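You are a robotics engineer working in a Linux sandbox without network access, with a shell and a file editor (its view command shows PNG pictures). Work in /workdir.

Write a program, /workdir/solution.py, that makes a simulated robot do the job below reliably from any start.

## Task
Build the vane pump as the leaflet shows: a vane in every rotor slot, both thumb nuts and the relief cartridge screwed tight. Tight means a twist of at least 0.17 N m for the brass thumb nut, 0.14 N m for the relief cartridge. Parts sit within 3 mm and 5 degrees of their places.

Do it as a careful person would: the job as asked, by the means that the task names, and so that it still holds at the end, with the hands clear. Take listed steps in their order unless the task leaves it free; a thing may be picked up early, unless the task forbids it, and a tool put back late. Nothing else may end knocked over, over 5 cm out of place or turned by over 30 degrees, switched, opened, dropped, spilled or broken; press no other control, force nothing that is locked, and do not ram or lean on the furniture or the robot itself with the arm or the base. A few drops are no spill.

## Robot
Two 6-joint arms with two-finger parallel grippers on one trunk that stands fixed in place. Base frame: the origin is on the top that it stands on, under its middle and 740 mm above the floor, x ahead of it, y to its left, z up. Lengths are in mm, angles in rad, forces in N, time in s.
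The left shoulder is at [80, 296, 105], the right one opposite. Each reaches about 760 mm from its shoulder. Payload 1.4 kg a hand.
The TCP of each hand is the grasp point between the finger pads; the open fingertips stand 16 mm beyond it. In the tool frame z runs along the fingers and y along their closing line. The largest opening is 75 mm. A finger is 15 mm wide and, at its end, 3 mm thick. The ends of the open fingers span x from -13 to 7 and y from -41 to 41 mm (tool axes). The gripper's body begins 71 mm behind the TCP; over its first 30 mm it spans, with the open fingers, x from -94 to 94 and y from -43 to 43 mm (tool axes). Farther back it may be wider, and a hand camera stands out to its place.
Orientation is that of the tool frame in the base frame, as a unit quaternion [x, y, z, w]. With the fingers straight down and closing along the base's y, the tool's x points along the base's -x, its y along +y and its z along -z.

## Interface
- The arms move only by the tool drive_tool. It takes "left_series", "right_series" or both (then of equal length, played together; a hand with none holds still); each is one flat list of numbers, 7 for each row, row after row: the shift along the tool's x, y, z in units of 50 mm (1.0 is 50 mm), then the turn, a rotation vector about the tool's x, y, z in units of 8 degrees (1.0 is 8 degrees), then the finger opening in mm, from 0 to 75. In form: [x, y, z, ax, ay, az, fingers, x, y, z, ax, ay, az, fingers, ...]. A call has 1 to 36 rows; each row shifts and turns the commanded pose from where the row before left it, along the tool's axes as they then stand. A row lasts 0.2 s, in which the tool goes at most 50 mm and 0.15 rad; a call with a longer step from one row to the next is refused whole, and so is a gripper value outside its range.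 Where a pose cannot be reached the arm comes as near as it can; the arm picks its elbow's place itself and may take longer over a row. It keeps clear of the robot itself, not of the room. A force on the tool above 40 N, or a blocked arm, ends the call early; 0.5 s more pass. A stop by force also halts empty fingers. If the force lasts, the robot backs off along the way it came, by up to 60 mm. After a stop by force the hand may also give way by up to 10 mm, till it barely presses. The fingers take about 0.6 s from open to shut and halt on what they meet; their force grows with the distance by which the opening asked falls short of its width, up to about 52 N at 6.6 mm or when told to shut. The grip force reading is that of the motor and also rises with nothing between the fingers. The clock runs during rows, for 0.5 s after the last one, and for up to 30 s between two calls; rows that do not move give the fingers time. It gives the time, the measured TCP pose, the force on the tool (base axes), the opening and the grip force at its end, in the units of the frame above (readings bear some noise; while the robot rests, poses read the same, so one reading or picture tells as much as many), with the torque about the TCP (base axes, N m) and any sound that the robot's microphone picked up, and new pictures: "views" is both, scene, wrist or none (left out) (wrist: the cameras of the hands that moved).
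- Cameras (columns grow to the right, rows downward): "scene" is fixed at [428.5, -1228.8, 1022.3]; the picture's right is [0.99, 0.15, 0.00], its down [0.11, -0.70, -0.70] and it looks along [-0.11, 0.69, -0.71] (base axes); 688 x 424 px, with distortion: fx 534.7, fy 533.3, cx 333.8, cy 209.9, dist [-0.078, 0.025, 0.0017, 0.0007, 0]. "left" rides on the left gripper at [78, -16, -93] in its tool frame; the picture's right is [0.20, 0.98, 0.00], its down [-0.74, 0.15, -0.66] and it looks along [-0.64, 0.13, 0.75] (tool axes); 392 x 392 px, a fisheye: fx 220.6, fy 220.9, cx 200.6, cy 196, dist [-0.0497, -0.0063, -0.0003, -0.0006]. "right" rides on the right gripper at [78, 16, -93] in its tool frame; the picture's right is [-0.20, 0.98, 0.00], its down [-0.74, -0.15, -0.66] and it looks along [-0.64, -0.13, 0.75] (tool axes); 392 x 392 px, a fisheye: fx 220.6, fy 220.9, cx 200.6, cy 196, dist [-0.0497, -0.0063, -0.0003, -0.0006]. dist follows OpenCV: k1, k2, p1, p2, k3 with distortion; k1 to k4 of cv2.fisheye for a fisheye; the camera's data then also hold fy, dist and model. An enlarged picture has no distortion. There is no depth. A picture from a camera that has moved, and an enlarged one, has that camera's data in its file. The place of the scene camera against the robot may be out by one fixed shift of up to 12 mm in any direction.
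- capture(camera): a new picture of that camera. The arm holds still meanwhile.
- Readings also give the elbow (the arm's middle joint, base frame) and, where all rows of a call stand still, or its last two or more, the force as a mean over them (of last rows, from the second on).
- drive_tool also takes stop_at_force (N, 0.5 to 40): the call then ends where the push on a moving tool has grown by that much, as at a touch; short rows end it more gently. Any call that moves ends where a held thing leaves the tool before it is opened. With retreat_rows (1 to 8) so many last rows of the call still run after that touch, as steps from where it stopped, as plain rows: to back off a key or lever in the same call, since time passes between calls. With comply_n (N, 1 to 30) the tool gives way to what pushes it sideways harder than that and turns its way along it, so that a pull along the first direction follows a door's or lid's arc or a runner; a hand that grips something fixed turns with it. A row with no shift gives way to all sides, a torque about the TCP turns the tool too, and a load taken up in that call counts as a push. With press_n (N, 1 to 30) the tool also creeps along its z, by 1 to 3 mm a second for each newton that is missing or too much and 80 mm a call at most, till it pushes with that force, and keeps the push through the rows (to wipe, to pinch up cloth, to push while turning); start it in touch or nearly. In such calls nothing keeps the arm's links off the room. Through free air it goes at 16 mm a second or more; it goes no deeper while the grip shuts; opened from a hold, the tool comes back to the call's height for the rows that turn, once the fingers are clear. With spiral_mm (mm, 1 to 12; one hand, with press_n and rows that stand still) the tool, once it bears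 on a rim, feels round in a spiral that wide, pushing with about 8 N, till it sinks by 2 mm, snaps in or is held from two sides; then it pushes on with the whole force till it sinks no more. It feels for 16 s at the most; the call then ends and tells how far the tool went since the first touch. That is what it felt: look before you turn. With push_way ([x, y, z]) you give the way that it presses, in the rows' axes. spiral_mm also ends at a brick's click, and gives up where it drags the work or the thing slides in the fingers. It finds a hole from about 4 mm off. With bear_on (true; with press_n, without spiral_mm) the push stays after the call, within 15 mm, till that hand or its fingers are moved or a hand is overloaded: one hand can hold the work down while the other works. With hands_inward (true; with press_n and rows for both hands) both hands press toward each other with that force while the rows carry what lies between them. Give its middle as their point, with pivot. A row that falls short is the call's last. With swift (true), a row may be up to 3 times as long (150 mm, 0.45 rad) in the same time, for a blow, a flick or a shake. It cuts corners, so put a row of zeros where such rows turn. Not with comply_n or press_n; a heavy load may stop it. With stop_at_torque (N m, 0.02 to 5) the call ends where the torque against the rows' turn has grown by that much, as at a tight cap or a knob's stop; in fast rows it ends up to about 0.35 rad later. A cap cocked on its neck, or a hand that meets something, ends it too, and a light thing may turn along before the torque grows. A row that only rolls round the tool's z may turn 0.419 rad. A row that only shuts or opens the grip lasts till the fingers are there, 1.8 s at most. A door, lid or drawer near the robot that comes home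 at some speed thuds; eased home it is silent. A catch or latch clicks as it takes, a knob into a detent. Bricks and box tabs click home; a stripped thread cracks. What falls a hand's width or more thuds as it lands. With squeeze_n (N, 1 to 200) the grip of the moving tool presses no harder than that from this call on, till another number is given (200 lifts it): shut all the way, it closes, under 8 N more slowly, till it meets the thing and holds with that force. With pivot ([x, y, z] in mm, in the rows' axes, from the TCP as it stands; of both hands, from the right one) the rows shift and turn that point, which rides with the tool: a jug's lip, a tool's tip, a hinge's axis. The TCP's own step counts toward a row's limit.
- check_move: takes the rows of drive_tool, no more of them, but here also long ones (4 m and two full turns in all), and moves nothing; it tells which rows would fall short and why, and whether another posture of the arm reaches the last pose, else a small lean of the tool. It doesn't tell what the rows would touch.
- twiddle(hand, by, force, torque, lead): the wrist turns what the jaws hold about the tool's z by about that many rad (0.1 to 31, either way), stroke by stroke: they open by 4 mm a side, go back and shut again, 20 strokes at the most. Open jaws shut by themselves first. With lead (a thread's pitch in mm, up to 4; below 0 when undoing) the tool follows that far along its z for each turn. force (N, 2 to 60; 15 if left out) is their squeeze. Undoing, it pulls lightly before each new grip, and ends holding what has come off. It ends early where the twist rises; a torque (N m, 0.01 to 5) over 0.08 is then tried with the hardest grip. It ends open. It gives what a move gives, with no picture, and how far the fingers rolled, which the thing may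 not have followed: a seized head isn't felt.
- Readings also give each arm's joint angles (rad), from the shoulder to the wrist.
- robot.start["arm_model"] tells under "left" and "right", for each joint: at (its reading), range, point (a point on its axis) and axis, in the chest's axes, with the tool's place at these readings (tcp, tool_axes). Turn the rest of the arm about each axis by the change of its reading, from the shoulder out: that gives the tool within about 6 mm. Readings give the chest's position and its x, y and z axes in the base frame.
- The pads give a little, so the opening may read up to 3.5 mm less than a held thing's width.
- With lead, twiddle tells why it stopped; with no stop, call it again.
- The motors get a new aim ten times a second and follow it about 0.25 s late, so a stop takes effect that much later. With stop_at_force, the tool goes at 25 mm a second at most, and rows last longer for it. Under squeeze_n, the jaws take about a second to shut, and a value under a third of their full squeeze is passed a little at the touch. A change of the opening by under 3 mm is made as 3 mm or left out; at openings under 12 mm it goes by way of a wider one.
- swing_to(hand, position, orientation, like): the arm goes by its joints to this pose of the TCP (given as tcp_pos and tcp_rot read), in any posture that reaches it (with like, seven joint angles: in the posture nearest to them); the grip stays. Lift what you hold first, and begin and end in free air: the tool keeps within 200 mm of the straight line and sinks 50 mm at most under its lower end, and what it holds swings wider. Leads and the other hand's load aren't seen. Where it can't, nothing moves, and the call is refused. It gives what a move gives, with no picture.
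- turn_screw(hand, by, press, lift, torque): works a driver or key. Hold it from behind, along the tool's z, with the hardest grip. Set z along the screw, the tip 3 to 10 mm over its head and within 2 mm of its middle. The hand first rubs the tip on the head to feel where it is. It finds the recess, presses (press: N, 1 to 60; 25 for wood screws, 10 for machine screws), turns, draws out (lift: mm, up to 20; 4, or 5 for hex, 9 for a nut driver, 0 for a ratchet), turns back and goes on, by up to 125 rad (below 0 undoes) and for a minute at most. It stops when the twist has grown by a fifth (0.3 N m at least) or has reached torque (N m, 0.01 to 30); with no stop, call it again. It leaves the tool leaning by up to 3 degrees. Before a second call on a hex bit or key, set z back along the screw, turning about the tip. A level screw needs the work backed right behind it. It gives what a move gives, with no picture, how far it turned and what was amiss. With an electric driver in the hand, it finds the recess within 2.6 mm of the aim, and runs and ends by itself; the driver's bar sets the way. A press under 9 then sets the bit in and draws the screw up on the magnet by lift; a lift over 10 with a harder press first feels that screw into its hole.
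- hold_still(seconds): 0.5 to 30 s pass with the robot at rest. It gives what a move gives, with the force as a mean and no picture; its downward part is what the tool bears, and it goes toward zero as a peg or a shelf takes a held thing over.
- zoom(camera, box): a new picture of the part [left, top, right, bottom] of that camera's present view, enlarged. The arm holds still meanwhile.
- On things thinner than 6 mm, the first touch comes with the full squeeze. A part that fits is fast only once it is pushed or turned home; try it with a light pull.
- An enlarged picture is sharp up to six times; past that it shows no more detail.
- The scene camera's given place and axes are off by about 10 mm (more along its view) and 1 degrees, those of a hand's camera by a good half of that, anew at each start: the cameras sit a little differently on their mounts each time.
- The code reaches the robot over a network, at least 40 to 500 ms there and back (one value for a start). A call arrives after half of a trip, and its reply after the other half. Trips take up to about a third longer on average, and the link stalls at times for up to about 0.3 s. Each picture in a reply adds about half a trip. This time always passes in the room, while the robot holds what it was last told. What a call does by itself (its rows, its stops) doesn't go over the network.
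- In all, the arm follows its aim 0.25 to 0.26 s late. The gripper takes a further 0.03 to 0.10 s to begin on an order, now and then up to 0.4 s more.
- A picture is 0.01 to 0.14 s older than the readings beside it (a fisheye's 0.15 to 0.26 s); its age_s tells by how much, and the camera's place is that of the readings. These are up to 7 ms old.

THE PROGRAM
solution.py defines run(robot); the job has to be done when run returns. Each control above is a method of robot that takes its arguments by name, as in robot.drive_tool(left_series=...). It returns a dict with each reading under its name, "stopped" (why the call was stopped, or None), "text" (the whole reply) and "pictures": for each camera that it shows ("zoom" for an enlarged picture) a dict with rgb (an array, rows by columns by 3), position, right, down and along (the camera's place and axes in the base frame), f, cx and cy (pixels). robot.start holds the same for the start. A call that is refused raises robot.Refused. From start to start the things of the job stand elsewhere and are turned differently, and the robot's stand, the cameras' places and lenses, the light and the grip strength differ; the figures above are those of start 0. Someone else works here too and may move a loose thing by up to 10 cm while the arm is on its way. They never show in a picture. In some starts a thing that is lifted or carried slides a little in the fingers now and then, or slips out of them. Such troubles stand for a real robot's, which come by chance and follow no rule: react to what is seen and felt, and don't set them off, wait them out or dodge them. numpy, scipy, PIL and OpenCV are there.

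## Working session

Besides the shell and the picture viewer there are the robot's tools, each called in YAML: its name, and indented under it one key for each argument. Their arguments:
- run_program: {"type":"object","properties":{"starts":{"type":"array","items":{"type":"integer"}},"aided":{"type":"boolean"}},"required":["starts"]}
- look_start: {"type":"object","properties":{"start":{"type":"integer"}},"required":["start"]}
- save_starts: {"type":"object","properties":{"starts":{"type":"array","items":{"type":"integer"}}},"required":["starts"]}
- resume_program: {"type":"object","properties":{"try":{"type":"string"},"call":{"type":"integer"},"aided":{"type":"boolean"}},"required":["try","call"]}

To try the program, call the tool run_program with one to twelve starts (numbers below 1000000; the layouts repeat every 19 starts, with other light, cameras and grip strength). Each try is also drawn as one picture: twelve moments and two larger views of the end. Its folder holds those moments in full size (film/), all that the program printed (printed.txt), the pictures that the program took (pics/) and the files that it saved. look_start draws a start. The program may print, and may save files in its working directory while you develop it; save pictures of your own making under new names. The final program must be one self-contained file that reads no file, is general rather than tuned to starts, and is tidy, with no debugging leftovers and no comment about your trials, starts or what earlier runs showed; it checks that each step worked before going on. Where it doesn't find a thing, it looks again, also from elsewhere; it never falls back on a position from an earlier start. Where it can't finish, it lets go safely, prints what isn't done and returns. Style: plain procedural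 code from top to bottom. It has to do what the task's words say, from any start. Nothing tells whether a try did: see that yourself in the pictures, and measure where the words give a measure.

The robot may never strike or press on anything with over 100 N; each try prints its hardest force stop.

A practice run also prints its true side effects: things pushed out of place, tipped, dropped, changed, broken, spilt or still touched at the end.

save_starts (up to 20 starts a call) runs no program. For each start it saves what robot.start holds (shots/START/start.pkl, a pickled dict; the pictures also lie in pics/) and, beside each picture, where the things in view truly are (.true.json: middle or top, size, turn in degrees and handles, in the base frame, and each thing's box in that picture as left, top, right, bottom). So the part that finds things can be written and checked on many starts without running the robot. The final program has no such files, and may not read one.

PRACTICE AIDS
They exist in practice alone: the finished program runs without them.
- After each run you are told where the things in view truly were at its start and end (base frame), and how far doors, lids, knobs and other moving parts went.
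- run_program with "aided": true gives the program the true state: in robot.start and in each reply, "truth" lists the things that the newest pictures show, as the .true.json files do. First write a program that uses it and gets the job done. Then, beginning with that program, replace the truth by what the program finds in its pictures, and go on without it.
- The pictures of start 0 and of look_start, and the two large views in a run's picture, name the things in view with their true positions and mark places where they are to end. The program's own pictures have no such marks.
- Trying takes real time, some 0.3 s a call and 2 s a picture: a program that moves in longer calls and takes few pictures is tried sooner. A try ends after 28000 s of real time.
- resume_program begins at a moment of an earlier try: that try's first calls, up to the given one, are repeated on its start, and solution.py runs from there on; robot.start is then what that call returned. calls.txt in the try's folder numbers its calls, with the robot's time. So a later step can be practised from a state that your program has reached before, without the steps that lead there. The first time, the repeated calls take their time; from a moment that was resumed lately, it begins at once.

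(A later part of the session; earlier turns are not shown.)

View /workdir/v/a.png

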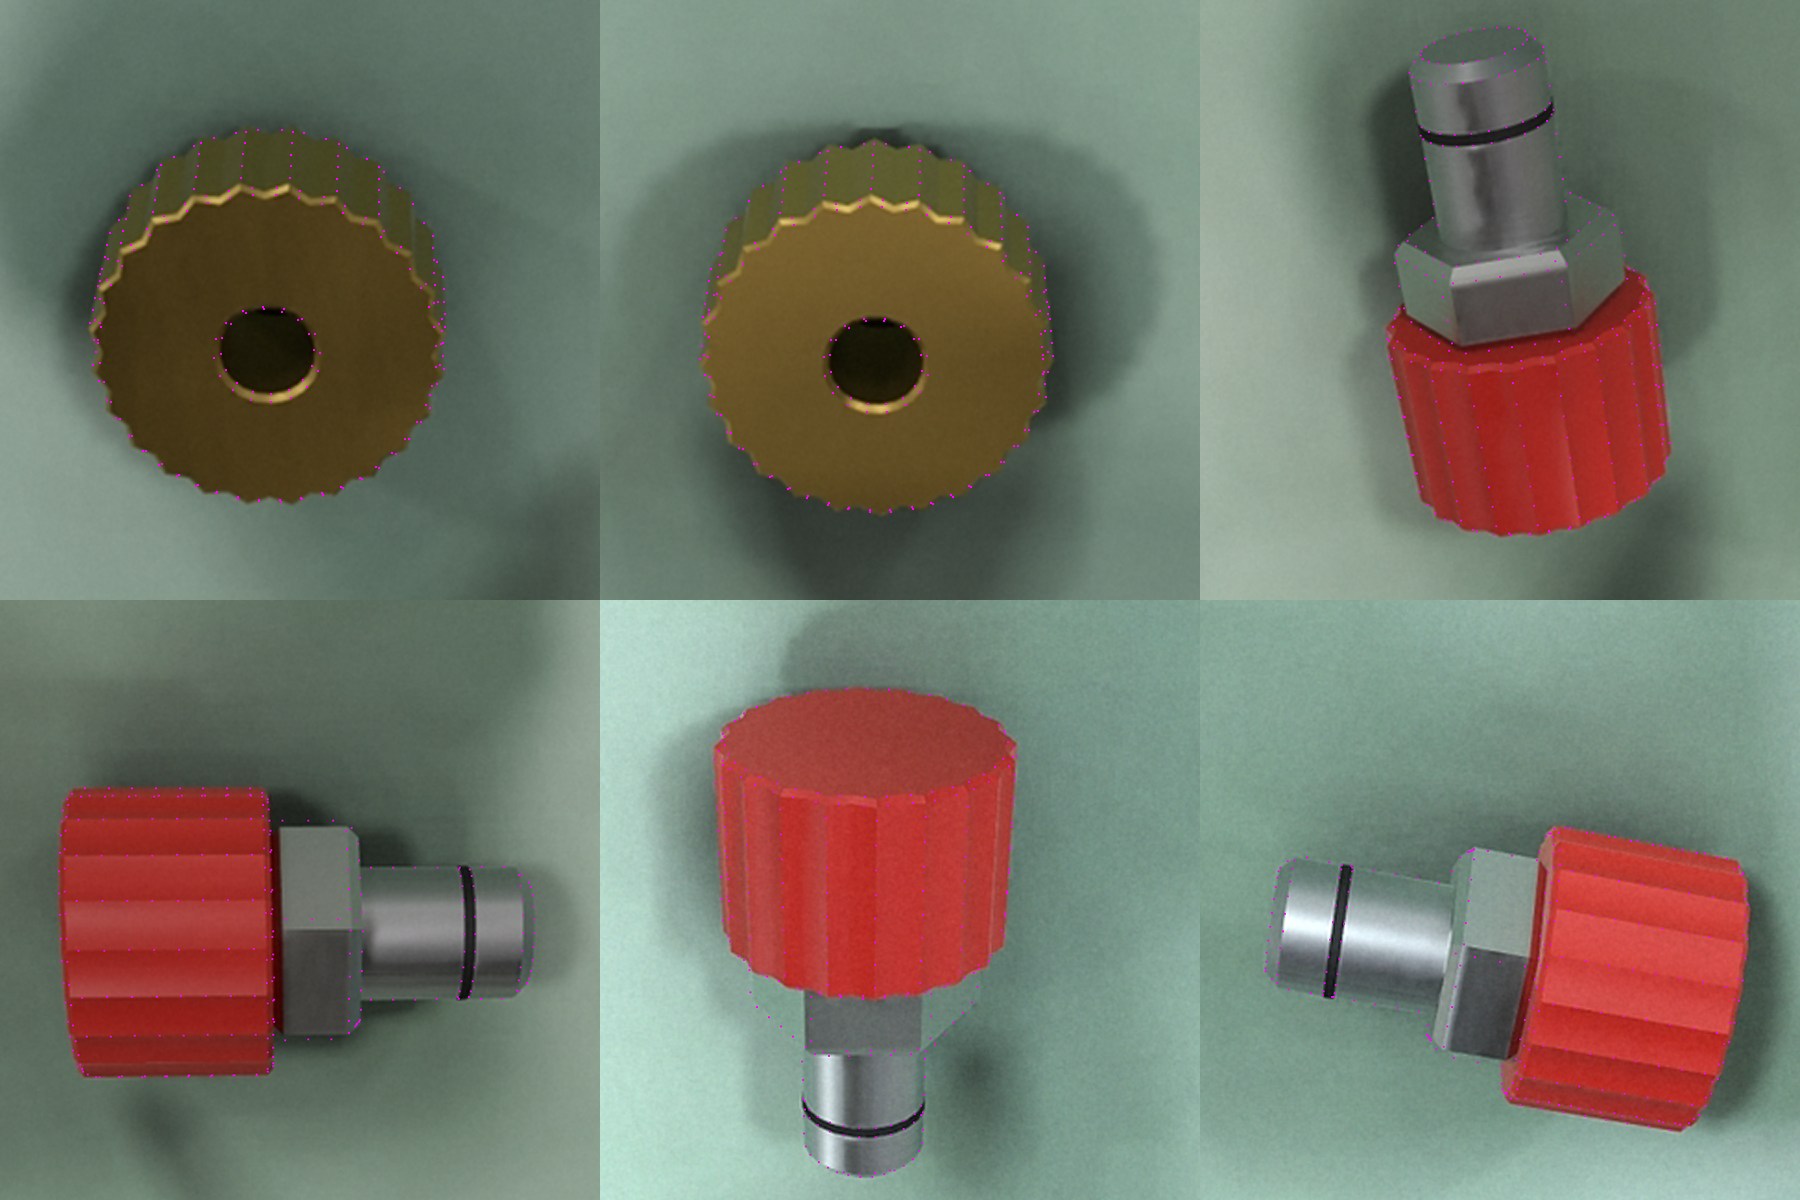

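```bash
cd /workdir; ls; wc -l src/*.py dev/*.py; cat src/a_geo.py src/b_shapes.py
```

```text
dev
mont.py
pics
runs
shots
solution.py
src
start0
v
  210 src/a_geo.py
   79 src/b_shapes.py
  181 src/c_vision.py
  122 src/d_arm.py
   66 src/e_look.py
  109 dev/dv.py
  110 dev/lib0.py
   22 dev/ortho.py
   12 dev/run.py
   30 dev/t1.py
   23 dev/t10.py
   30 dev/t11.py
   35 dev/t2.py
   28 dev/t3.py
   26 dev/t4.py
   16 dev/t5.py
   40 dev/t6.py
   26 dev/t7.py
   22 dev/t8.py
   15 dev/t9.py
 1202 total
import os

os.environ.setdefault('OPENBLAS_NUM_THREADS', '1')

from itertools import product
from math import cos, sin
from types import SimpleNamespace as Record

import cv2
import numpy as np
from numpy.linalg import inv, norm
from scipy.spatial import ConvexHull, cKDTree
from scipy.spatial.transform import Rotation

cv2.setNumThreads(1)
PI = np.pi
DEG = PI / 180
UP = np.array([0., 0., 1.])


# ---------------------------------------------------------------- poses

def pose(p=(0, 0, 0), turn=(0, 0, 0)):
    """A 4 x 4 pose from a place and a rotation vector."""
    T = np.eye(4)
    T[:3, :3] = cv2.Rodrigues(np.array(turn, float))[0]
    T[:3, 3] = p
    return T


def shift(x=0., y=0., z=0.):
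    return np.array([[1, 0, 0, x], [0, 1, 0, y], [0, 0, 1, z], [0, 0, 0, 1.]])


def rot_x(a):
    return np.array([[1, 0, 0, 0], [0, cos(a), -sin(a), 0], [0, sin(a), cos(a), 0], [0, 0, 0, 1.]])


def rot_y(a):
    return np.array([[cos(a), 0, sin(a), 0], [0, 1, 0, 0], [-sin(a), 0, cos(a), 0], [0, 0, 0, 1.]])


def rot_z(a):
    return np.array([[cos(a), -sin(a), 0, 0], [sin(a), cos(a), 0, 0], [0, 0, 1, 0], [0, 0, 0, 1.]])


def twist(T):
    """The six numbers (place, rotation vector) that pose() makes T from."""
    R = T[:3, :3]
    w = np.array([R[2, 1] - R[1, 2], R[0, 2] - R[2, 0], R[1, 0] - R[0, 1]]) / 2
    s, c = norm(w), (np.trace(R) - 1) / 2
    if c < 0 and s < 1e-3:
        return np.r_[T[:3, 3], cv2.Rodrigues(R)[0].ravel()]
    return np.r_[T[:3, 3], w * (np.arctan2(s, c) / s if s > 1e-12 else 1)]


def moved(T, points):
    return np.asarray(points, float) @ T[:3, :3].T + T[:3, 3]


def yaw_of(T):
    return np.arctan2(T[1, 0] - T[0, 1], T[0, 0] + T[1, 1])


def tilt_of(T):
    return np.arccos(np.clip(T[2, 2], -1, 1))


def wrap(a, period=2 * PI):
    return (a + period / 2) % period - period / 2


def unit(v):
    return v / (norm(v, axis=-1, keepdims=True) + 1e-12)


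def blend(A, B, s):
    """The pose at the share s of the straight way from A to B."""
    d = twist(inv(A) @ B) * s
    return A @ pose(d[:3], d[3:])


# ---------------------------------------------------------------- shapes
# A shape is a list of convex solids and a table of short pieces of its edges. A row of the table
# holds the piece's middle, the way to its end, the normals of the two faces that meet there, a flag
# for a crease (other edges show only where they are the outline), and how deep in a hole it lies.

def edge_rows(a, b, n1, n2, crease, step, sunk=0.):
    n = max(1, int(round(norm(b - a) / step)))
    points = a + (b - a) * ((np.arange(n) + 0.5) / n)[:, None]
    return np.c_[points, np.tile(np.r_[(b - a) / (2 * n), n1, n2, crease, sunk], (n, 1))]


def solid(*levels, step=2.):
    """The convex solid round some (outline, height) levels."""
    points = np.vstack([np.c_[outline, np.full(len(outline), z)] for outline, z in levels])
    hull = ConvexHull(points)
    planes, rows = hull.equations, []
    for i, k in product(range(len(planes)), range(3)):
        j = hull.neighbors[i, k]
        flat = planes[i, :3] @ planes[j, :3]
        if j > i and flat < 0.9999:
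            a, b = points[np.delete(hull.simplices[i], k)]
            rows.append(edge_rows(a, b, planes[i, :3], planes[j, :3], flat < 0.8, step))
    planes = planes[np.unique(planes.round(3) + 0., axis=0, return_index=True)[1]]
    return Record(solids=[(planes, points[hull.vertices])], edges=np.vstack(rows))


def mark(outline, z, normal=UP, step=2.):
    """A closed line on a face: a hole's rim or a print."""
    points = np.c_[outline, np.full(len(outline), z)]
    rows = [edge_rows(a, b, normal, normal, 1, step) for a, b in zip(points, np.roll(points, 1, 0))]
    return Record(solids=[], edges=np.vstack(rows))


def hole(rim, foot, z, depth, step=2.):
    """A hole in the level z whose bevel runs from the outline rim down to the outline foot."""
    points, rows = np.c_[foot, np.full(len(foot), z - depth)], []
    for a, b in zip(points, np.roll(points, -1, 0)):
        normal = unit(unit(np.cross(UP, b - a)) + 0.8 * UP)
        rows.append(edge_rows(a, b, normal, normal, 1, step, depth))
    return joined(mark(rim, z, step=step), Record(solids=[], edges=np.vstack(rows)))


def unmarked(shape):
    """The shape as something that only hides what lies behind it."""
    return Record(solids=shape.solids, edges=shape.edges[:0])


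def placed(T, shape):
    R, e = T[:3, :3], shape.edges
    edges = np.c_[moved(T, e[:, :3]), e[:, 3:6] @ R.T, e[:, 6:9] @ R.T, e[:, 9:12] @ R.T, e[:, 12:]]
    back = inv(T)
    return Record(solids=[(planes @ back, moved(T, corners)) for planes, corners in shape.solids], edges=edges)


def joined(*shapes):
    return Record(solids=[s for shape in shapes for s in shape.solids],
                  edges=np.vstack([np.zeros((0, 14))] + [shape.edges for shape in shapes]))


def corners_of(shape):
    return np.vstack([corners for _, corners in shape.solids])


def circle(r, n=24, x=0., y=0., phase=0.):
    a = phase + np.arange(n) * 2 * PI / n
    return np.c_[x + r * np.cos(a), y + r * np.sin(a)]


def rectangle(length, width, x=0., y=0.):
    return np.array([[1, 1], [-1, 1], [-1, -1], [1, -1]]) * [length / 2, width / 2] + [x, y]


def bevelled(outline, z0, z1, bevel, step=2.):
    """A prism with bevelled top and bottom edges; outline(inset) gives its outline."""
    return solid((outline(bevel), z0), (outline(0), z0 + bevel), (outline(0), z1 - bevel), (outline(bevel), z1),
                 step=step)


def capped(outline, z0, z1, bevel, step=2.):
    """A prism with a bevelled top edge."""
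    return solid((outline(0), z0), (outline(0), z1 - bevel), (outline(bevel), z1), step=step)


def prism(outline, z0, z1, step=2.):
    return solid((outline, z0), (outline, z1), step=step)


def knurled(tips, valleys, teeth, z0, z1, bevel, step=2.):
    """A toothed wheel with bevelled ends; its solid is the core inside the teeth."""
    star = circle(1, 2 * teeth)
    radii = np.tile([tips, valleys], teeth)[:, None]
    rings = np.array([np.c_[star * (radii - inset), np.full(len(star), z)]
                      for inset, z in ((bevel, z0), (0, z0 + bevel), (0, z1 - bevel), (bevel, z1))])
    ahead = np.roll(rings, -1, 1)
    sides = unit(np.cross(ahead[:-1] - rings[:-1], rings[1:] - rings[:-1]))
    faces = [np.tile(-UP, (len(star), 1)), *sides, np.tile(UP, (len(star), 1))]
    rows = [edge_rows(rings[k, i], ahead[k, i], faces[k][i], faces[k + 1][i], 1, step)
            for k, i in product(range(4), range(len(star)))]
    rows += [edge_rows(rings[1, i], rings[2, i], sides[1, i - 1], sides[1, i], 1, step) for i in range(0, len(star), 2)]
    core = bevelled(lambda i: circle(valleys - 0.03 - i, teeth, phase=PI / teeth), z0, z1, bevel)
    return Record(solids=core.solids, edges=np.vstack(rows))


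def band(radius, z):
    """A line round a shaft."""
    points = np.c_[circle(radius + 0.05), np.full(24, z)]
    rows = [edge_rows(a, b, *[unit((a + b) * [1, 1, 0])] * 2, 1, 9) for a, b in zip(points, np.roll(points, 1, 0))]
    return Record(solids=[], edges=np.vstack(rows))


def hidden(eye, points, solids, slack=0.3):
    """Which points are hidden from the eye by one of the solids."""
    span = norm(eye - points, axis=1)
    way = (eye - points) / span[:, None]
    out = np.zeros(len(points), bool)
    for planes, corners in solids:
        middle = corners.mean(0)
        radius = norm(corners - middle, axis=1).max()
        along = ((middle - points) * way).sum(1)
        near = np.flatnonzero(~out & (along > -radius)
                              & (((middle - points) ** 2).sum(1) - along ** 2 < radius ** 2))
        if len(near):
            rate = way[near] @ planes[:, :3].T
            t = -(points[near] @ planes[:, :3].T + planes[:, 3] + 0.02) / np.where(abs(rate) < 1e-9, 1e-9, rate)
            enter = np.where(rate < -1e-9, t, 0).max(1).clip(0)
            leave = np.minimum(np.where(rate >= -1e-9, t, np.inf).min(1), span[near])
            out[near] = leave - enter > slack
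    return out


# ---------------------------------------------------------------- the things of the job
# The pump's frame lies on the table under the shaft, with x toward the relief port. A loose part's
# frame is in the middle of its underside as it is fitted, with x along its long side.

STUD_X, PORT_X = 40., 92.1
BODY_TOP, PORT_TOP, SHAFT_TOP, STUD_TOP = 44., 33.5, 74.2, 95.6
PLATE_TOP = BODY_TOP + 8
RING_TOP = PLATE_TOP + 24
COVER_TOP = RING_TOP + 12


def lozenge(grow):
    """The outline that body, plate, ring and cover share, grown by so much."""
    a = np.array([13.5, 41, 66]) * DEG
    r = np.array([10.6, 10.7, 10.9]) + grow
    quarter = np.r_[np.c_[STUD_X + r * np.cos(a), r * np.sin(a)], circle(30 + grow, 32, phase=PI / 32)[5:8]]
    return np.vstack([quarter * signs for signs in product((1, -1), repeat=2)])


def stud_holes(z):
    return joined(*[hole(circle(4.47, 16, x), circle(3.48, 16, x), z, 1) for x in (-STUD_X, STUD_X)])


def pump_shape():
    base = 8.05
    bits = [bevelled(lambda i: rectangle(200.2 - 2 * i, 100.2 - 2 * i, 25), 0, 8, 1.7, 3),
            capped(lambda i: lozenge(4.2 - i), base, BODY_TOP, 1.5),
            capped(lambda i: circle(6.85 - i), BODY_TOP + 0.05, 51.5, 0.6),
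            capped(lambda i: rectangle(9.05 - 2 * i, 9.05 - 2 * i), BODY_TOP, SHAFT_TOP, 1.24),
            capped(lambda i: rectangle(36.2 - 2 * i, 28 - 2 * i, 58), base, 29.8, 3),
            prism(rectangle(34, 36, PORT_X), base, PORT_TOP),
            hole(circle(7.68, 24, PORT_X), circle(6.55, 24, PORT_X), PORT_TOP, 1.15),
            mark(rectangle(70.1, 14.05, 62.15, -38.1), base)]
    for side in (-1, 1):
        bits.append(capped(lambda i: circle(3 - i, 16, side * STUD_X), BODY_TOP + 0.05, STUD_TOP, 1))
        bits += [prism(circle(4.5, 6, 25 + end * 88.3, side * 39.2), base, 10.1) for end in (-1, 1)]
        plug = joined(prism(circle(12.1, 6, phase=PI / 6), 28, 42.25), capped(lambda i: circle(8.95 - i), 42.3, 49.15, 0.9))
        bits.append(placed(pose((0, 0, 24.85), (-side * PI / 2, 0, 0)), plug))
    return joined(*bits)


def plate_shape():
    bits = [bevelled(lambda i: lozenge(-i), 0, 8, 0.45), stud_holes(8),
            hole(circle(8.8, 16, phase=PI / 16), circle(7.8, 16, phase=PI / 16), 8, 1)]
    for k in range(4):
        a = (45 + 90 * k + np.linspace(-24, 24, 5)) * DEG
        arc = np.c_[np.cos(a), np.sin(a)]
        bits.append(mark(np.r_[15.47 * arc, 19.5 * arc[::-1]], 8))
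    return joined(*bits)


def ring_shape():
    bore = circle(1, 36)
    return joined(capped(lambda i: lozenge(-i), 0, 24, 0.5), stud_holes(24),
                  hole(bore * [26.5, 23.1], bore * [25.5, 22.1], 24, 1))


def cover_shape():
    sleeves = [mark(circle(r / np.cos(PI / 12), 12, x, phase=PI / 12), 12.05)
               for r in (5, 6) for x in (-STUD_X, STUD_X)]
    return joined(prism(lozenge(0), 0, 12), *sleeves)


def fingers_shape(opening):
    """Both fingers in the tool frame; only their outlines count as edges."""
    # z, x of the front, y of the pad, y of the outer face, x of the back
    cuts = [(16, 5.3, 0, 2.2, -5.7), (14.44, 5.1, 0, 3.12, -7.5), (1.85, 5.05, 0.05, 5.37, -18.8),
            (-11.47, 5.3, 0.84, 7.6, -30.9), (-40, 5.5, 2.25, 19.36, -53.8), (-64, 5.5, 3, 25, -75)]
    bits = []
    for side, k in product((-1, 1), range(len(cuts) - 1)):
        bit = solid(*[((np.array([[front, pad], [front, outer], [back, pad + 1], [back, pad]]) + [0, opening / 2])
                       * [1, side], z) for z, front, pad, outer, back in cuts[k:k + 2]], step=1.5)
        e = bit.edges
        e[:, 12] = 0
        bit.edges = e[((abs(e[:, 5]) > 1e-3) | (e[:, 2] > 15)) & (e[:, 2] > -40)]
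        bits.append(bit)
    return joined(*bits)
```

```bash
cd /workdir; cat src/c_vision.py src/d_arm.py src/e_look.py
```

```text
# ---------------------------------------------------------------- fitting shapes to pictures
# A view is an enlarged picture (which has no distortion) with the pose of its camera.

def make_view(picture, camera):
    rgb = np.asarray(picture['rgb'])[..., :3]
    return Record(rgb=rgb, T=camera, f=picture['f'], centre=np.array([picture['cx'], picture['cy']]), edges=None)


def slopes(rgb):
    """How steeply the colour changes at each pixel, and in which direction."""
    smooth = cv2.GaussianBlur(np.asarray(rgb, np.float32), (0, 0), 0.7)
    gx, gy = (cv2.Scharr(smooth, cv2.CV_32F, dx, 1 - dx, scale=1 / 32) for dx in (1, 0))
    xx, xy, yy = (gx * gx).sum(2), (gx * gy).sum(2), (gy * gy).sum(2)
    return np.sqrt(np.hypot(xx - yy, 2 * xy)), 0.5 * np.arctan2(2 * xy, xx - yy)


def project(view, points):
    d = (points - view.T[:3, 3]) @ view.T[:3, :3]
    return view.centre + view.f * d[..., :2] / np.maximum(d[..., 2:], 1e-3)


def in_picture(view, uv, margin=2):
    return ((uv > margin) & (uv < np.array(view.rgb.shape[1::-1]) - 1 - margin)).all(-1)


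def sample(image, uv):
    """The image's values at a list or a grid of places."""
    uv = np.asarray(uv, np.float32)
    if uv.ndim == 2:
        grid = np.resize(uv, (len(uv) // 1000 + 1, 1000, 2))
        return sample(image, grid).reshape(-1, *image.shape[2:])[:len(uv)]
    return cv2.remap(image, uv[..., 0], uv[..., 1], cv2.INTER_LINEAR, borderMode=cv2.BORDER_REPLICATE)


def seen_edges(eye, shape, T, screens=()):
    """The rows of the shape's edge table that show to the eye when the shape is at T."""
    back = inv(T)
    e = shape.edges
    to_eye = unit(moved(back, eye) - e[:, :3])
    a, b = (to_eye * e[:, 6:9]).sum(1), (to_eye * e[:, 9:12]).sum(1)
    e = e[(a * b < 0) | ((e[:, 12] > 0) & (a > 0.08) & (b > 0.08))]
    e = e[~hidden(moved(back, eye), e[:, :3] + 3 * e[:, 13:] * unit(moved(back, eye) - e[:, :3]), shape.solids)]
    return e[~hidden(eye, moved(T, e[:, :3]), [s for screen in screens for s in screen.solids])]


def picture_edges(view):
    """The edge points of the picture, with their normals and how clear each is (0 to 1)."""
    if view.edges is None:
        size, angle = slopes(view.rgb)
        grain = max(2., 3 * np.percentile(size[::3, ::3], 35))
        j, i = np.nonzero((size > grain) & (size > 0.3 * cv2.dilate(size, np.ones((5, 5)))))
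        uv, normals = np.c_[i, j].astype(float), np.c_[np.cos(angle[j, i]), np.sin(angle[j, i])]
        left, right = (sample(size, (uv + s * normals)) for s in (-1, 1))
        mid = size[j, i]
        peak = (mid > left) & (mid >= right) & in_picture(view, uv)
        uv += normals * (0.5 * (left - right) / np.minimum(left + right - 2 * mid, -1e-6))[:, None]
        clear = (mid[peak] - 0.8 * grain) / (mid[peak] + 0.8 * grain)
        view.edges = Record(uv=uv[peak], normals=normals[peak], clear=clear, tree=cKDTree(uv[peak]))
    return view.edges


def pair_edges(view, rows, T, reach):
    """Pairs the edge rows of a shape at T with the picture's edge points within reach pixels."""
    points = moved(T, rows[:, :3])
    uv = project(view, points)
    along = project(view, points + rows[:, 3:6] @ T[:3, :3].T) - uv
    half = norm(along, axis=1)
    across = unit(along[:, ::-1] * [1, -1])
    edges = picture_edges(view)
    lists = edges.tree.query_ball_point(uv, np.hypot(half, reach))
    i = np.repeat(np.arange(len(uv)), [len(near) for near in lists])
    j = np.concatenate([[], *lists]).astype(int)
    d = edges.uv[j] - uv[i]
    agree = (edges.normals[j] * across[i]).sum(1) ** 2
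    keep = (abs((d * along[i]).sum(1)) <= half[i] ** 2) & (agree > 0.8)
    i, j, d, agree = i[keep], j[keep], d[keep], agree[keep]
    to_camera = inv(view.T) @ T
    c = moved(to_camera, rows[:, :3])
    pull = np.c_[across, -(across * c[:, :2]).sum(1) / c[:, 2]] * view.f / c[:, 2:] @ to_camera[:3, :3]
    return Record(J=np.c_[pull, np.cross(rows[:, :3], pull)], length=2 * half, row=i, point=j,
                  offset=(d * across[i]).sum(1), clear=edges.clear[j] * np.minimum(1, 8 * (agree - 0.8)))


def pair_weights(pairs, moves, width):
    """How much each pair counts once the rows have moved across themselves by so many pixels."""
    near = np.exp(-0.5 * ((pairs.offset - moves[pairs.row]) / width) ** 2)
    weights = pairs.clear * near / (np.bincount(pairs.point, near)[pairs.point] + 0.15)
    claimed = np.bincount(pairs.row, weights, len(moves))
    return weights / np.maximum(claimed / (pairs.length + 0.5), 1)[pairs.row]


def fit(sights, T, spread, widths=(5, 3, 2, 1.3, 0.9, 0.7), anchor=None):
    """Moves a thing from T till its edges lie on those of the pictures.

    A sight is a view, the thing's shape in it, and the shapes that may hide it there.
    spread is how far (mm and rad, in the shape's axes) it may plausibly be from the anchor, or
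    from T. The result holds the pose and its covariance, the length in pixels of the edges that
    should show, and the share of them that was found.
    """
    anchor = T if anchor is None else anchor
    prior = np.diag(1 / np.asarray(spread, float) ** 2)
    result = Record(T=T, score=0., length=0., cov=inv(prior))
    for width in widths:
        paired = []
        for view, shape, screens in sights:
            rows = seen_edges(view.T[:3, 3], shape, T, screens)
            rows = rows[in_picture(view, project(view, moved(T, rows[:, :3])))]
            if len(rows):
                paired.append(pair_edges(view, rows, T, 3 * width + 1))
        if not paired:
            return result
        length = sum(pairs.length.sum() for pairs in paired)
        noise = width ** 2 * max(5., length / 150)
        away, step = twist(inv(anchor) @ T), np.zeros(6)
        for _ in range(6):
            info, push = prior, -prior @ away
            for pairs in paired:
                weights = pair_weights(pairs, pairs.J @ step, width) / noise
                info = info + (pairs.J.T * np.bincount(pairs.row, weights, len(pairs.J))) @ pairs.J
                push = push + pairs.J.T @ np.bincount(pairs.row, weights * pairs.offset, len(pairs.J))
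            step = np.linalg.solve(info, push)
        T = T @ pose(step[:3], step[3:])
        found = sum(pair_weights(pairs, pairs.J @ step, 0.6).sum() for pairs in paired)
        result = Record(T=T, score=found / length, length=length, cov=inv(info))
    return result


def top_view(view, centre, half, z, grain):
    """The picture as seen from above on the level z, and which of its pixels are real."""
    ticks = np.arange(-int(half / grain), int(half / grain) + 1) * grain
    x, y = np.meshgrid(centre[0] + ticks, centre[1] + ticks)
    uv = project(view, np.dstack([x, y, np.full_like(x, z)]))
    shrink = grain * view.f / norm(view.T[:3, 3] - [*centre[:2], z])
    rgb = cv2.GaussianBlur(view.rgb, (0, 0), 0.35 * shrink) if shrink > 1.5 else view.rgb
    return sample(rgb, uv.clip(-9, 2000)), in_picture(view, uv)


def direction_maps(rgb, real):
    """For each of 12 directions, how clearly an edge of that direction runs near each pixel."""
    size, angle = slopes(rgb)
    ridge = size > 0.75 * cv2.dilate(size, np.ones((3, 3)))
    clear = np.maximum(size - 1.5, 0) * ridge * real
    clear = clear / (clear + 6)
    maps = []
    for k in range(12):
        m = (clear * np.cos(angle - k * PI / 12) ** 12).astype(np.float32)
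        m = cv2.GaussianBlur(cv2.dilate(m, np.ones((2, 2)), anchor=(k % 2, k % 2)), (0, 0), 0.9)
        maps.append(m - 0.5 * cv2.blur(m, (15, 15)))
    return maps


def search(view, shape, T, radius, turns, grain, screens=(), keep=3):
    """The best poses for the shape within radius of T, level with it and turned by one of turns."""
    eye = view.T[:3, 3]
    corners = moved(T, corners_of(shape))
    z = corners[:, 2].mean()
    layouts = []
    for turn in turns:
        U = pose(T[:3, 3], (0, 0, turn)) @ shift(*-T[:3, 3]) @ T
        rows = seen_edges(eye, shape, U, screens)
        rows = rows[::len(rows) // 250 + 1]
        ends = [moved(U, rows[:, :3] + s * rows[:, 3:6]) - eye for s in (0, 0.1)]
        a, b = (eye[:2] + e[:, :2] * (z - eye[2]) / np.minimum(e[:, 2:], -1) for e in ends)
        directions = np.round(np.arctan2((a - b)[:, 0], (b - a)[:, 1]) / (PI / 12)).astype(int) % 12
        layouts.append((U, np.round((a - T[:2, 3]) / grain).astype(int).clip(-300, 300), directions))
    r = int(radius / grain) + 1
    n = r + max(abs(cells).max(initial=0) for _, cells, _ in layouts) + 1
    maps = direction_maps(*top_view(view, T[:2, 3], (n + 0.5) * grain, z, grain))
    scores = np.zeros((len(layouts), 2 * r + 1, 2 * r + 1), np.float32)
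    for score, (_, cells, directions) in zip(scores, layouts):
        for (i, j), k in zip(cells + n - r, directions):
            score += maps[k][j:j + 2 * r + 1, i:i + 2 * r + 1]
        score /= max(len(cells), 1)
    best = []
    for _ in range(keep):
        k, j, i = np.unravel_index(scores.argmax(), scores.shape)
        best.append((scores[k, j, i], shift((i - r) * grain, (j - r) * grain) @ layouts[k][0]))
        scores[max(k - 2, 0):k + 3, max(j - 4, 0):j + 5, max(i - 4, 0):i + 5] = -1
    return best


# ---------------------------------------------------------------- the arms
# Joints, from the shoulder out: swing, shoulder, elbow, wrist pitch, wrist yaw, roll.

LOWEST = np.array([-2.55, -1.5, 0.3, -1.5, -1.5, -2.02])
HIGHEST = np.array([2.55, 2.0, 3.0, 1.5, 1.5, 2.02])
AXES = (2, 1, 1, 1, 0, 2)
UPPER_ARM, FOREARM, WRIST, HAND = 264., (245., 60.), 74., np.array([44., 0., 166.3])
FRICTION = np.array([4.5, 16.5, 13.5, 9., 10., 12.]) / 1000  # how far a joint trails its command
BACKLASH = np.array([2.7, 1., 0.1, 1.1, 2., 2.2]) / 1000
STIFFNESS = np.array([80., 80., 80., 10., 10., 10.]) * 1000  # N mm / rad
DOWN = rot_y(PI)

world = Record()


def link_poses(arm, q):
    """The frames of the six joints, and last that of the tool."""
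    frames = [shift(*arm.base) @ rot_z(q[0])]
    frames.append(frames[-1] @ shift(20) @ rot_y(q[1]))
    frames.append(frames[-1] @ shift(0, 0, UPPER_ARM) @ rot_y(q[2] - PI / 2))
    frames.append(frames[-1] @ shift(FOREARM[0], 0, FOREARM[1]) @ rot_y(q[3] - PI / 2))
    frames.append(frames[-1] @ shift(0, 0, -WRIST) @ rot_x(q[4]))
    frames.append(frames[-1] @ rot_z(q[5]))
    return frames + [frames[-1] @ DOWN @ shift(*HAND)]


def tool_pose(arm, q):
    return link_poses(arm, q)[-1]


def joints_for(arm, T):
    """The joint angles that put the tool at T; not numbers where the arm is too short."""
    w = T[:3, 3] - T[:3, :3] @ HAND - arm.base
    swing = np.arctan2(w[1], w[0])
    M = rot_z(-swing) @ T @ DOWN
    pitch = np.arctan2(M[0, 2], M[2, 2])
    out, up = np.hypot(w[0], w[1]) - 20 + WRIST * sin(pitch), w[2] + WRIST * cos(pitch)
    fore = np.hypot(*FOREARM)
    bend = (out ** 2 + up ** 2 - UPPER_ARM ** 2 - fore ** 2) / (2 * UPPER_ARM * fore)
    if abs(bend) > 1:
        return np.full(6, np.nan)
    bend = np.arccos(bend)
    shoulder = np.arctan2(out, up) - np.arctan2(fore * sin(bend), UPPER_ARM + fore * cos(bend))
    elbow = bend + np.arctan2(FOREARM[1], FOREARM[0])
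    return np.array([swing, shoulder, elbow, pitch + PI - shoulder - elbow,
                     -np.arcsin(np.clip(M[1, 2], -1, 1)), np.arctan2(M[1, 0], M[1, 1])])


def joint_torques(frames, point, force, first=0):
    """What a force at a point of the arm, beyond joint number first, does to the joints up to it."""
    levers = np.array([point - F[:3, 3] for F in frames[:6]])
    axes = np.array([F[:3, k] for F, k in zip(frames, AXES)])
    return (np.cross(levers, force) * axes).sum(1) * (np.arange(6) <= first)


def joint_errors(arm, q, errors):
    """How far the true joint angles lie from those read: six offsets, and sag under the arm's weight."""
    frames = link_poses(arm, q)
    weights = [(1, (frames[1] + frames[2])[:3, 3] / 2, 12), (2, (frames[2] + frames[3])[:3, 3] / 2, 10),
               (4, frames[4][:3, 3], 9), (5, moved(frames[6], (-30, 0, -100)), 9)]
    load = sum(joint_torques(frames, point, -weight * UP, joint) for joint, point, weight in weights) / 1000
    return errors[:6] + load * [0, errors[6], errors[7], errors[8], errors[8], 0]


def true_joints(arm, errors=None):
    return arm.read - arm.play + joint_errors(arm, arm.read, arm.errors if errors is None else errors)


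def hand_pose(arm, errors=None):
    return tool_pose(arm, true_joints(arm, errors))


def read_pose(reply, name):
    return pose(reply[name + '_tcp_pos'], Rotation.from_quat(reply[name + '_tcp_rot']).as_rotvec())


def camera_pose(picture):
    axes = np.c_[picture['right'], picture['down'], picture['along']]
    return pose(picture['position'], Rotation.from_matrix(axes).as_rotvec())


def take_reading(reply):
    world.reply = reply
    for arm in world.arms:
        q = joints_for(arm, read_pose(reply, arm.name))
        arm.play = np.clip(arm.play + q - arm.read, -BACKLASH, BACKLASH)
        arm.read, arm.width = q, reply[arm.name + '_width']
    return reply


def new_arm(name, side, start):
    arm = Record(name=name, base=np.array(start['chest position']) + [60, 300 * side, 0], grip=75., held=None,
                 play=np.zeros(6), bias=np.zeros(6), friction=FRICTION.copy(), heading=np.zeros(6),
                 errors=np.r_[np.zeros(8), 0.01], lens=start['pictures'][name])
    T = read_pose(start, name)
    arm.mount = inv(T) @ camera_pose(arm.lens)
    arm.read = arm.aim = joints_for(arm, T)
    return arm


def send(arm, aims, grip=None, **options):
    """Commands these joint angles one after another, in as many rows as it takes."""
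    arm.grip = arm.grip if grip is None else float(np.clip(grip, 0, 75))
    rows, T = [], tool_pose(arm, arm.aim)
    for aim in aims:
        aim = np.clip(aim, LOWEST - 0.03, HIGHEST + 0.03)
        d = twist(inv(T) @ tool_pose(arm, aim))
        n = int(max(norm(d[:3]) / 42, norm(d[3:]) / 0.13)) + 1
        for k in range(1, n + 1):
            U = tool_pose(arm, arm.aim + (aim - arm.aim) * k / n)
            d = twist(inv(T) @ U)
            rows.append([*d[:3] / 50, *d[3:] / (8 * DEG), arm.grip])
            T = U
        arm.aim = aim
    for k in range(0, len(rows), 36):
        series = {arm.name + '_series': [float(x) for row in rows[k:k + 36] for x in row]}
        reply = take_reading(world.robot.drive_tool(**series, **options))
        if reply['stopped']:
            break
    return reply


# ---------------------------------------------------------------- taking pictures

def lens_pixels(lens, rays):
    """Where rays (x / z, y / z) fall in a camera's own, distorted picture."""
    K = np.array([[lens['f'], 0, lens['cx']], [0, lens['fy'], lens['cy']], [0, 0, 1]])
    rays = np.array(rays, float).reshape(1, -1, 2)
    if lens['model'] == 'fisheye':
        return cv2.fisheye.distortPoints(rays, K, np.array(lens['dist'], float))[0]
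    points = np.c_[rays[0], np.ones(rays.shape[1])]
    return cv2.projectPoints(points, np.zeros(3), np.zeros(3), K, np.array(lens['dist'], float))[0][:, 0]


def lens_rays(lens, pixels):
    K = np.array([[lens['f'], 0, lens['cx']], [0, lens['fy'], lens['cy']], [0, 0, 1]])
    undistort = cv2.fisheye.undistortPoints if lens['model'] == 'fisheye' else cv2.undistortPoints
    return undistort(np.array(pixels, float).reshape(1, -1, 2), K, np.array(lens['dist'], float)).reshape(-1, 2)


def enlarge(name, lens, camera, points):
    """An enlarged picture of just that part of a camera's view in which the points lie."""
    d = moved(inv(camera), points)
    rays = (d[:, :2] / np.maximum(d[:, 2:], 1)).clip(-1.9, 1.9)
    middle, half = (rays.min(0) + rays.max(0)) / 2, np.maximum(np.ptp(rays, axis=0) / 2, 0.05)
    if lens['model'] == 'fisheye':
        half = half.max()
    wanted = np.r_[middle - half, middle + half]
    last = np.array(lens['rgb'].shape[1::-1]) - 1.
    box = lens_pixels(lens, wanted).ravel()
    for _ in range(40):
        box = np.r_[box[:2].clip(0, last - 20), box[2:].clip(20, last)]
        got = lens_rays(lens, box[[[0, 1], [2, 1], [2, 3], [0, 3]]])
        box = box + 0.6 * lens['f'] * (np.arctan(wanted) - np.arctan(np.r_[got.min(0), got.max(0)]))
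    low = box[:2].clip(0, last - 20)
    box = np.r_[low, box[2:].clip(low + 20, last)]
    reply = world.robot.zoom(camera=name, box=[float(x) for x in box])
    return make_view(reply['pictures']['zoom'], camera)


def look(arm, points, hand=None):
    """A picture of the points by the hand's camera; hand is the tool's pose in the points' frame."""
    return enlarge(arm.name, arm.lens, (hand_pose(arm) if hand is None else hand) @ arm.mount, points)


def box_points(T, size):
    return moved(T, np.array(list(product((-0.5, 0.5), repeat=3))) * size)


def calibrate_mount(arm):
    """Finds where the hand's camera truly sits from the outlines of the fingers at two openings."""
    sights = []
    for opening in (25, 75):
        send(arm, [arm.aim] * 3, grip=opening)
        fingers = fingers_shape(arm.width)
        for y in (0,) if opening < 50 else (-42, 42):
            view = look(arm, box_points(shift(0, y, -5), (10, 55, 60)), np.eye(4))
            sights.append((view, fingers, ()))
    spread = (8, 5, 8, 0.006, 0.006, 0.006)
    along = arm.mount[:3, 2]
    fits = [fit(sights, shift(*(depth * along)), spread, (30, 20, 14, 10, 7, 5, 3, 2, 1.3, 0.9), np.eye(4))
            for depth in (0, 10, -10)]
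    best = max(fits, key=lambda f: f.score)
    if best.score > 0.4:
        arm.mount = inv(best.T) @ arm.mount
    return best
```

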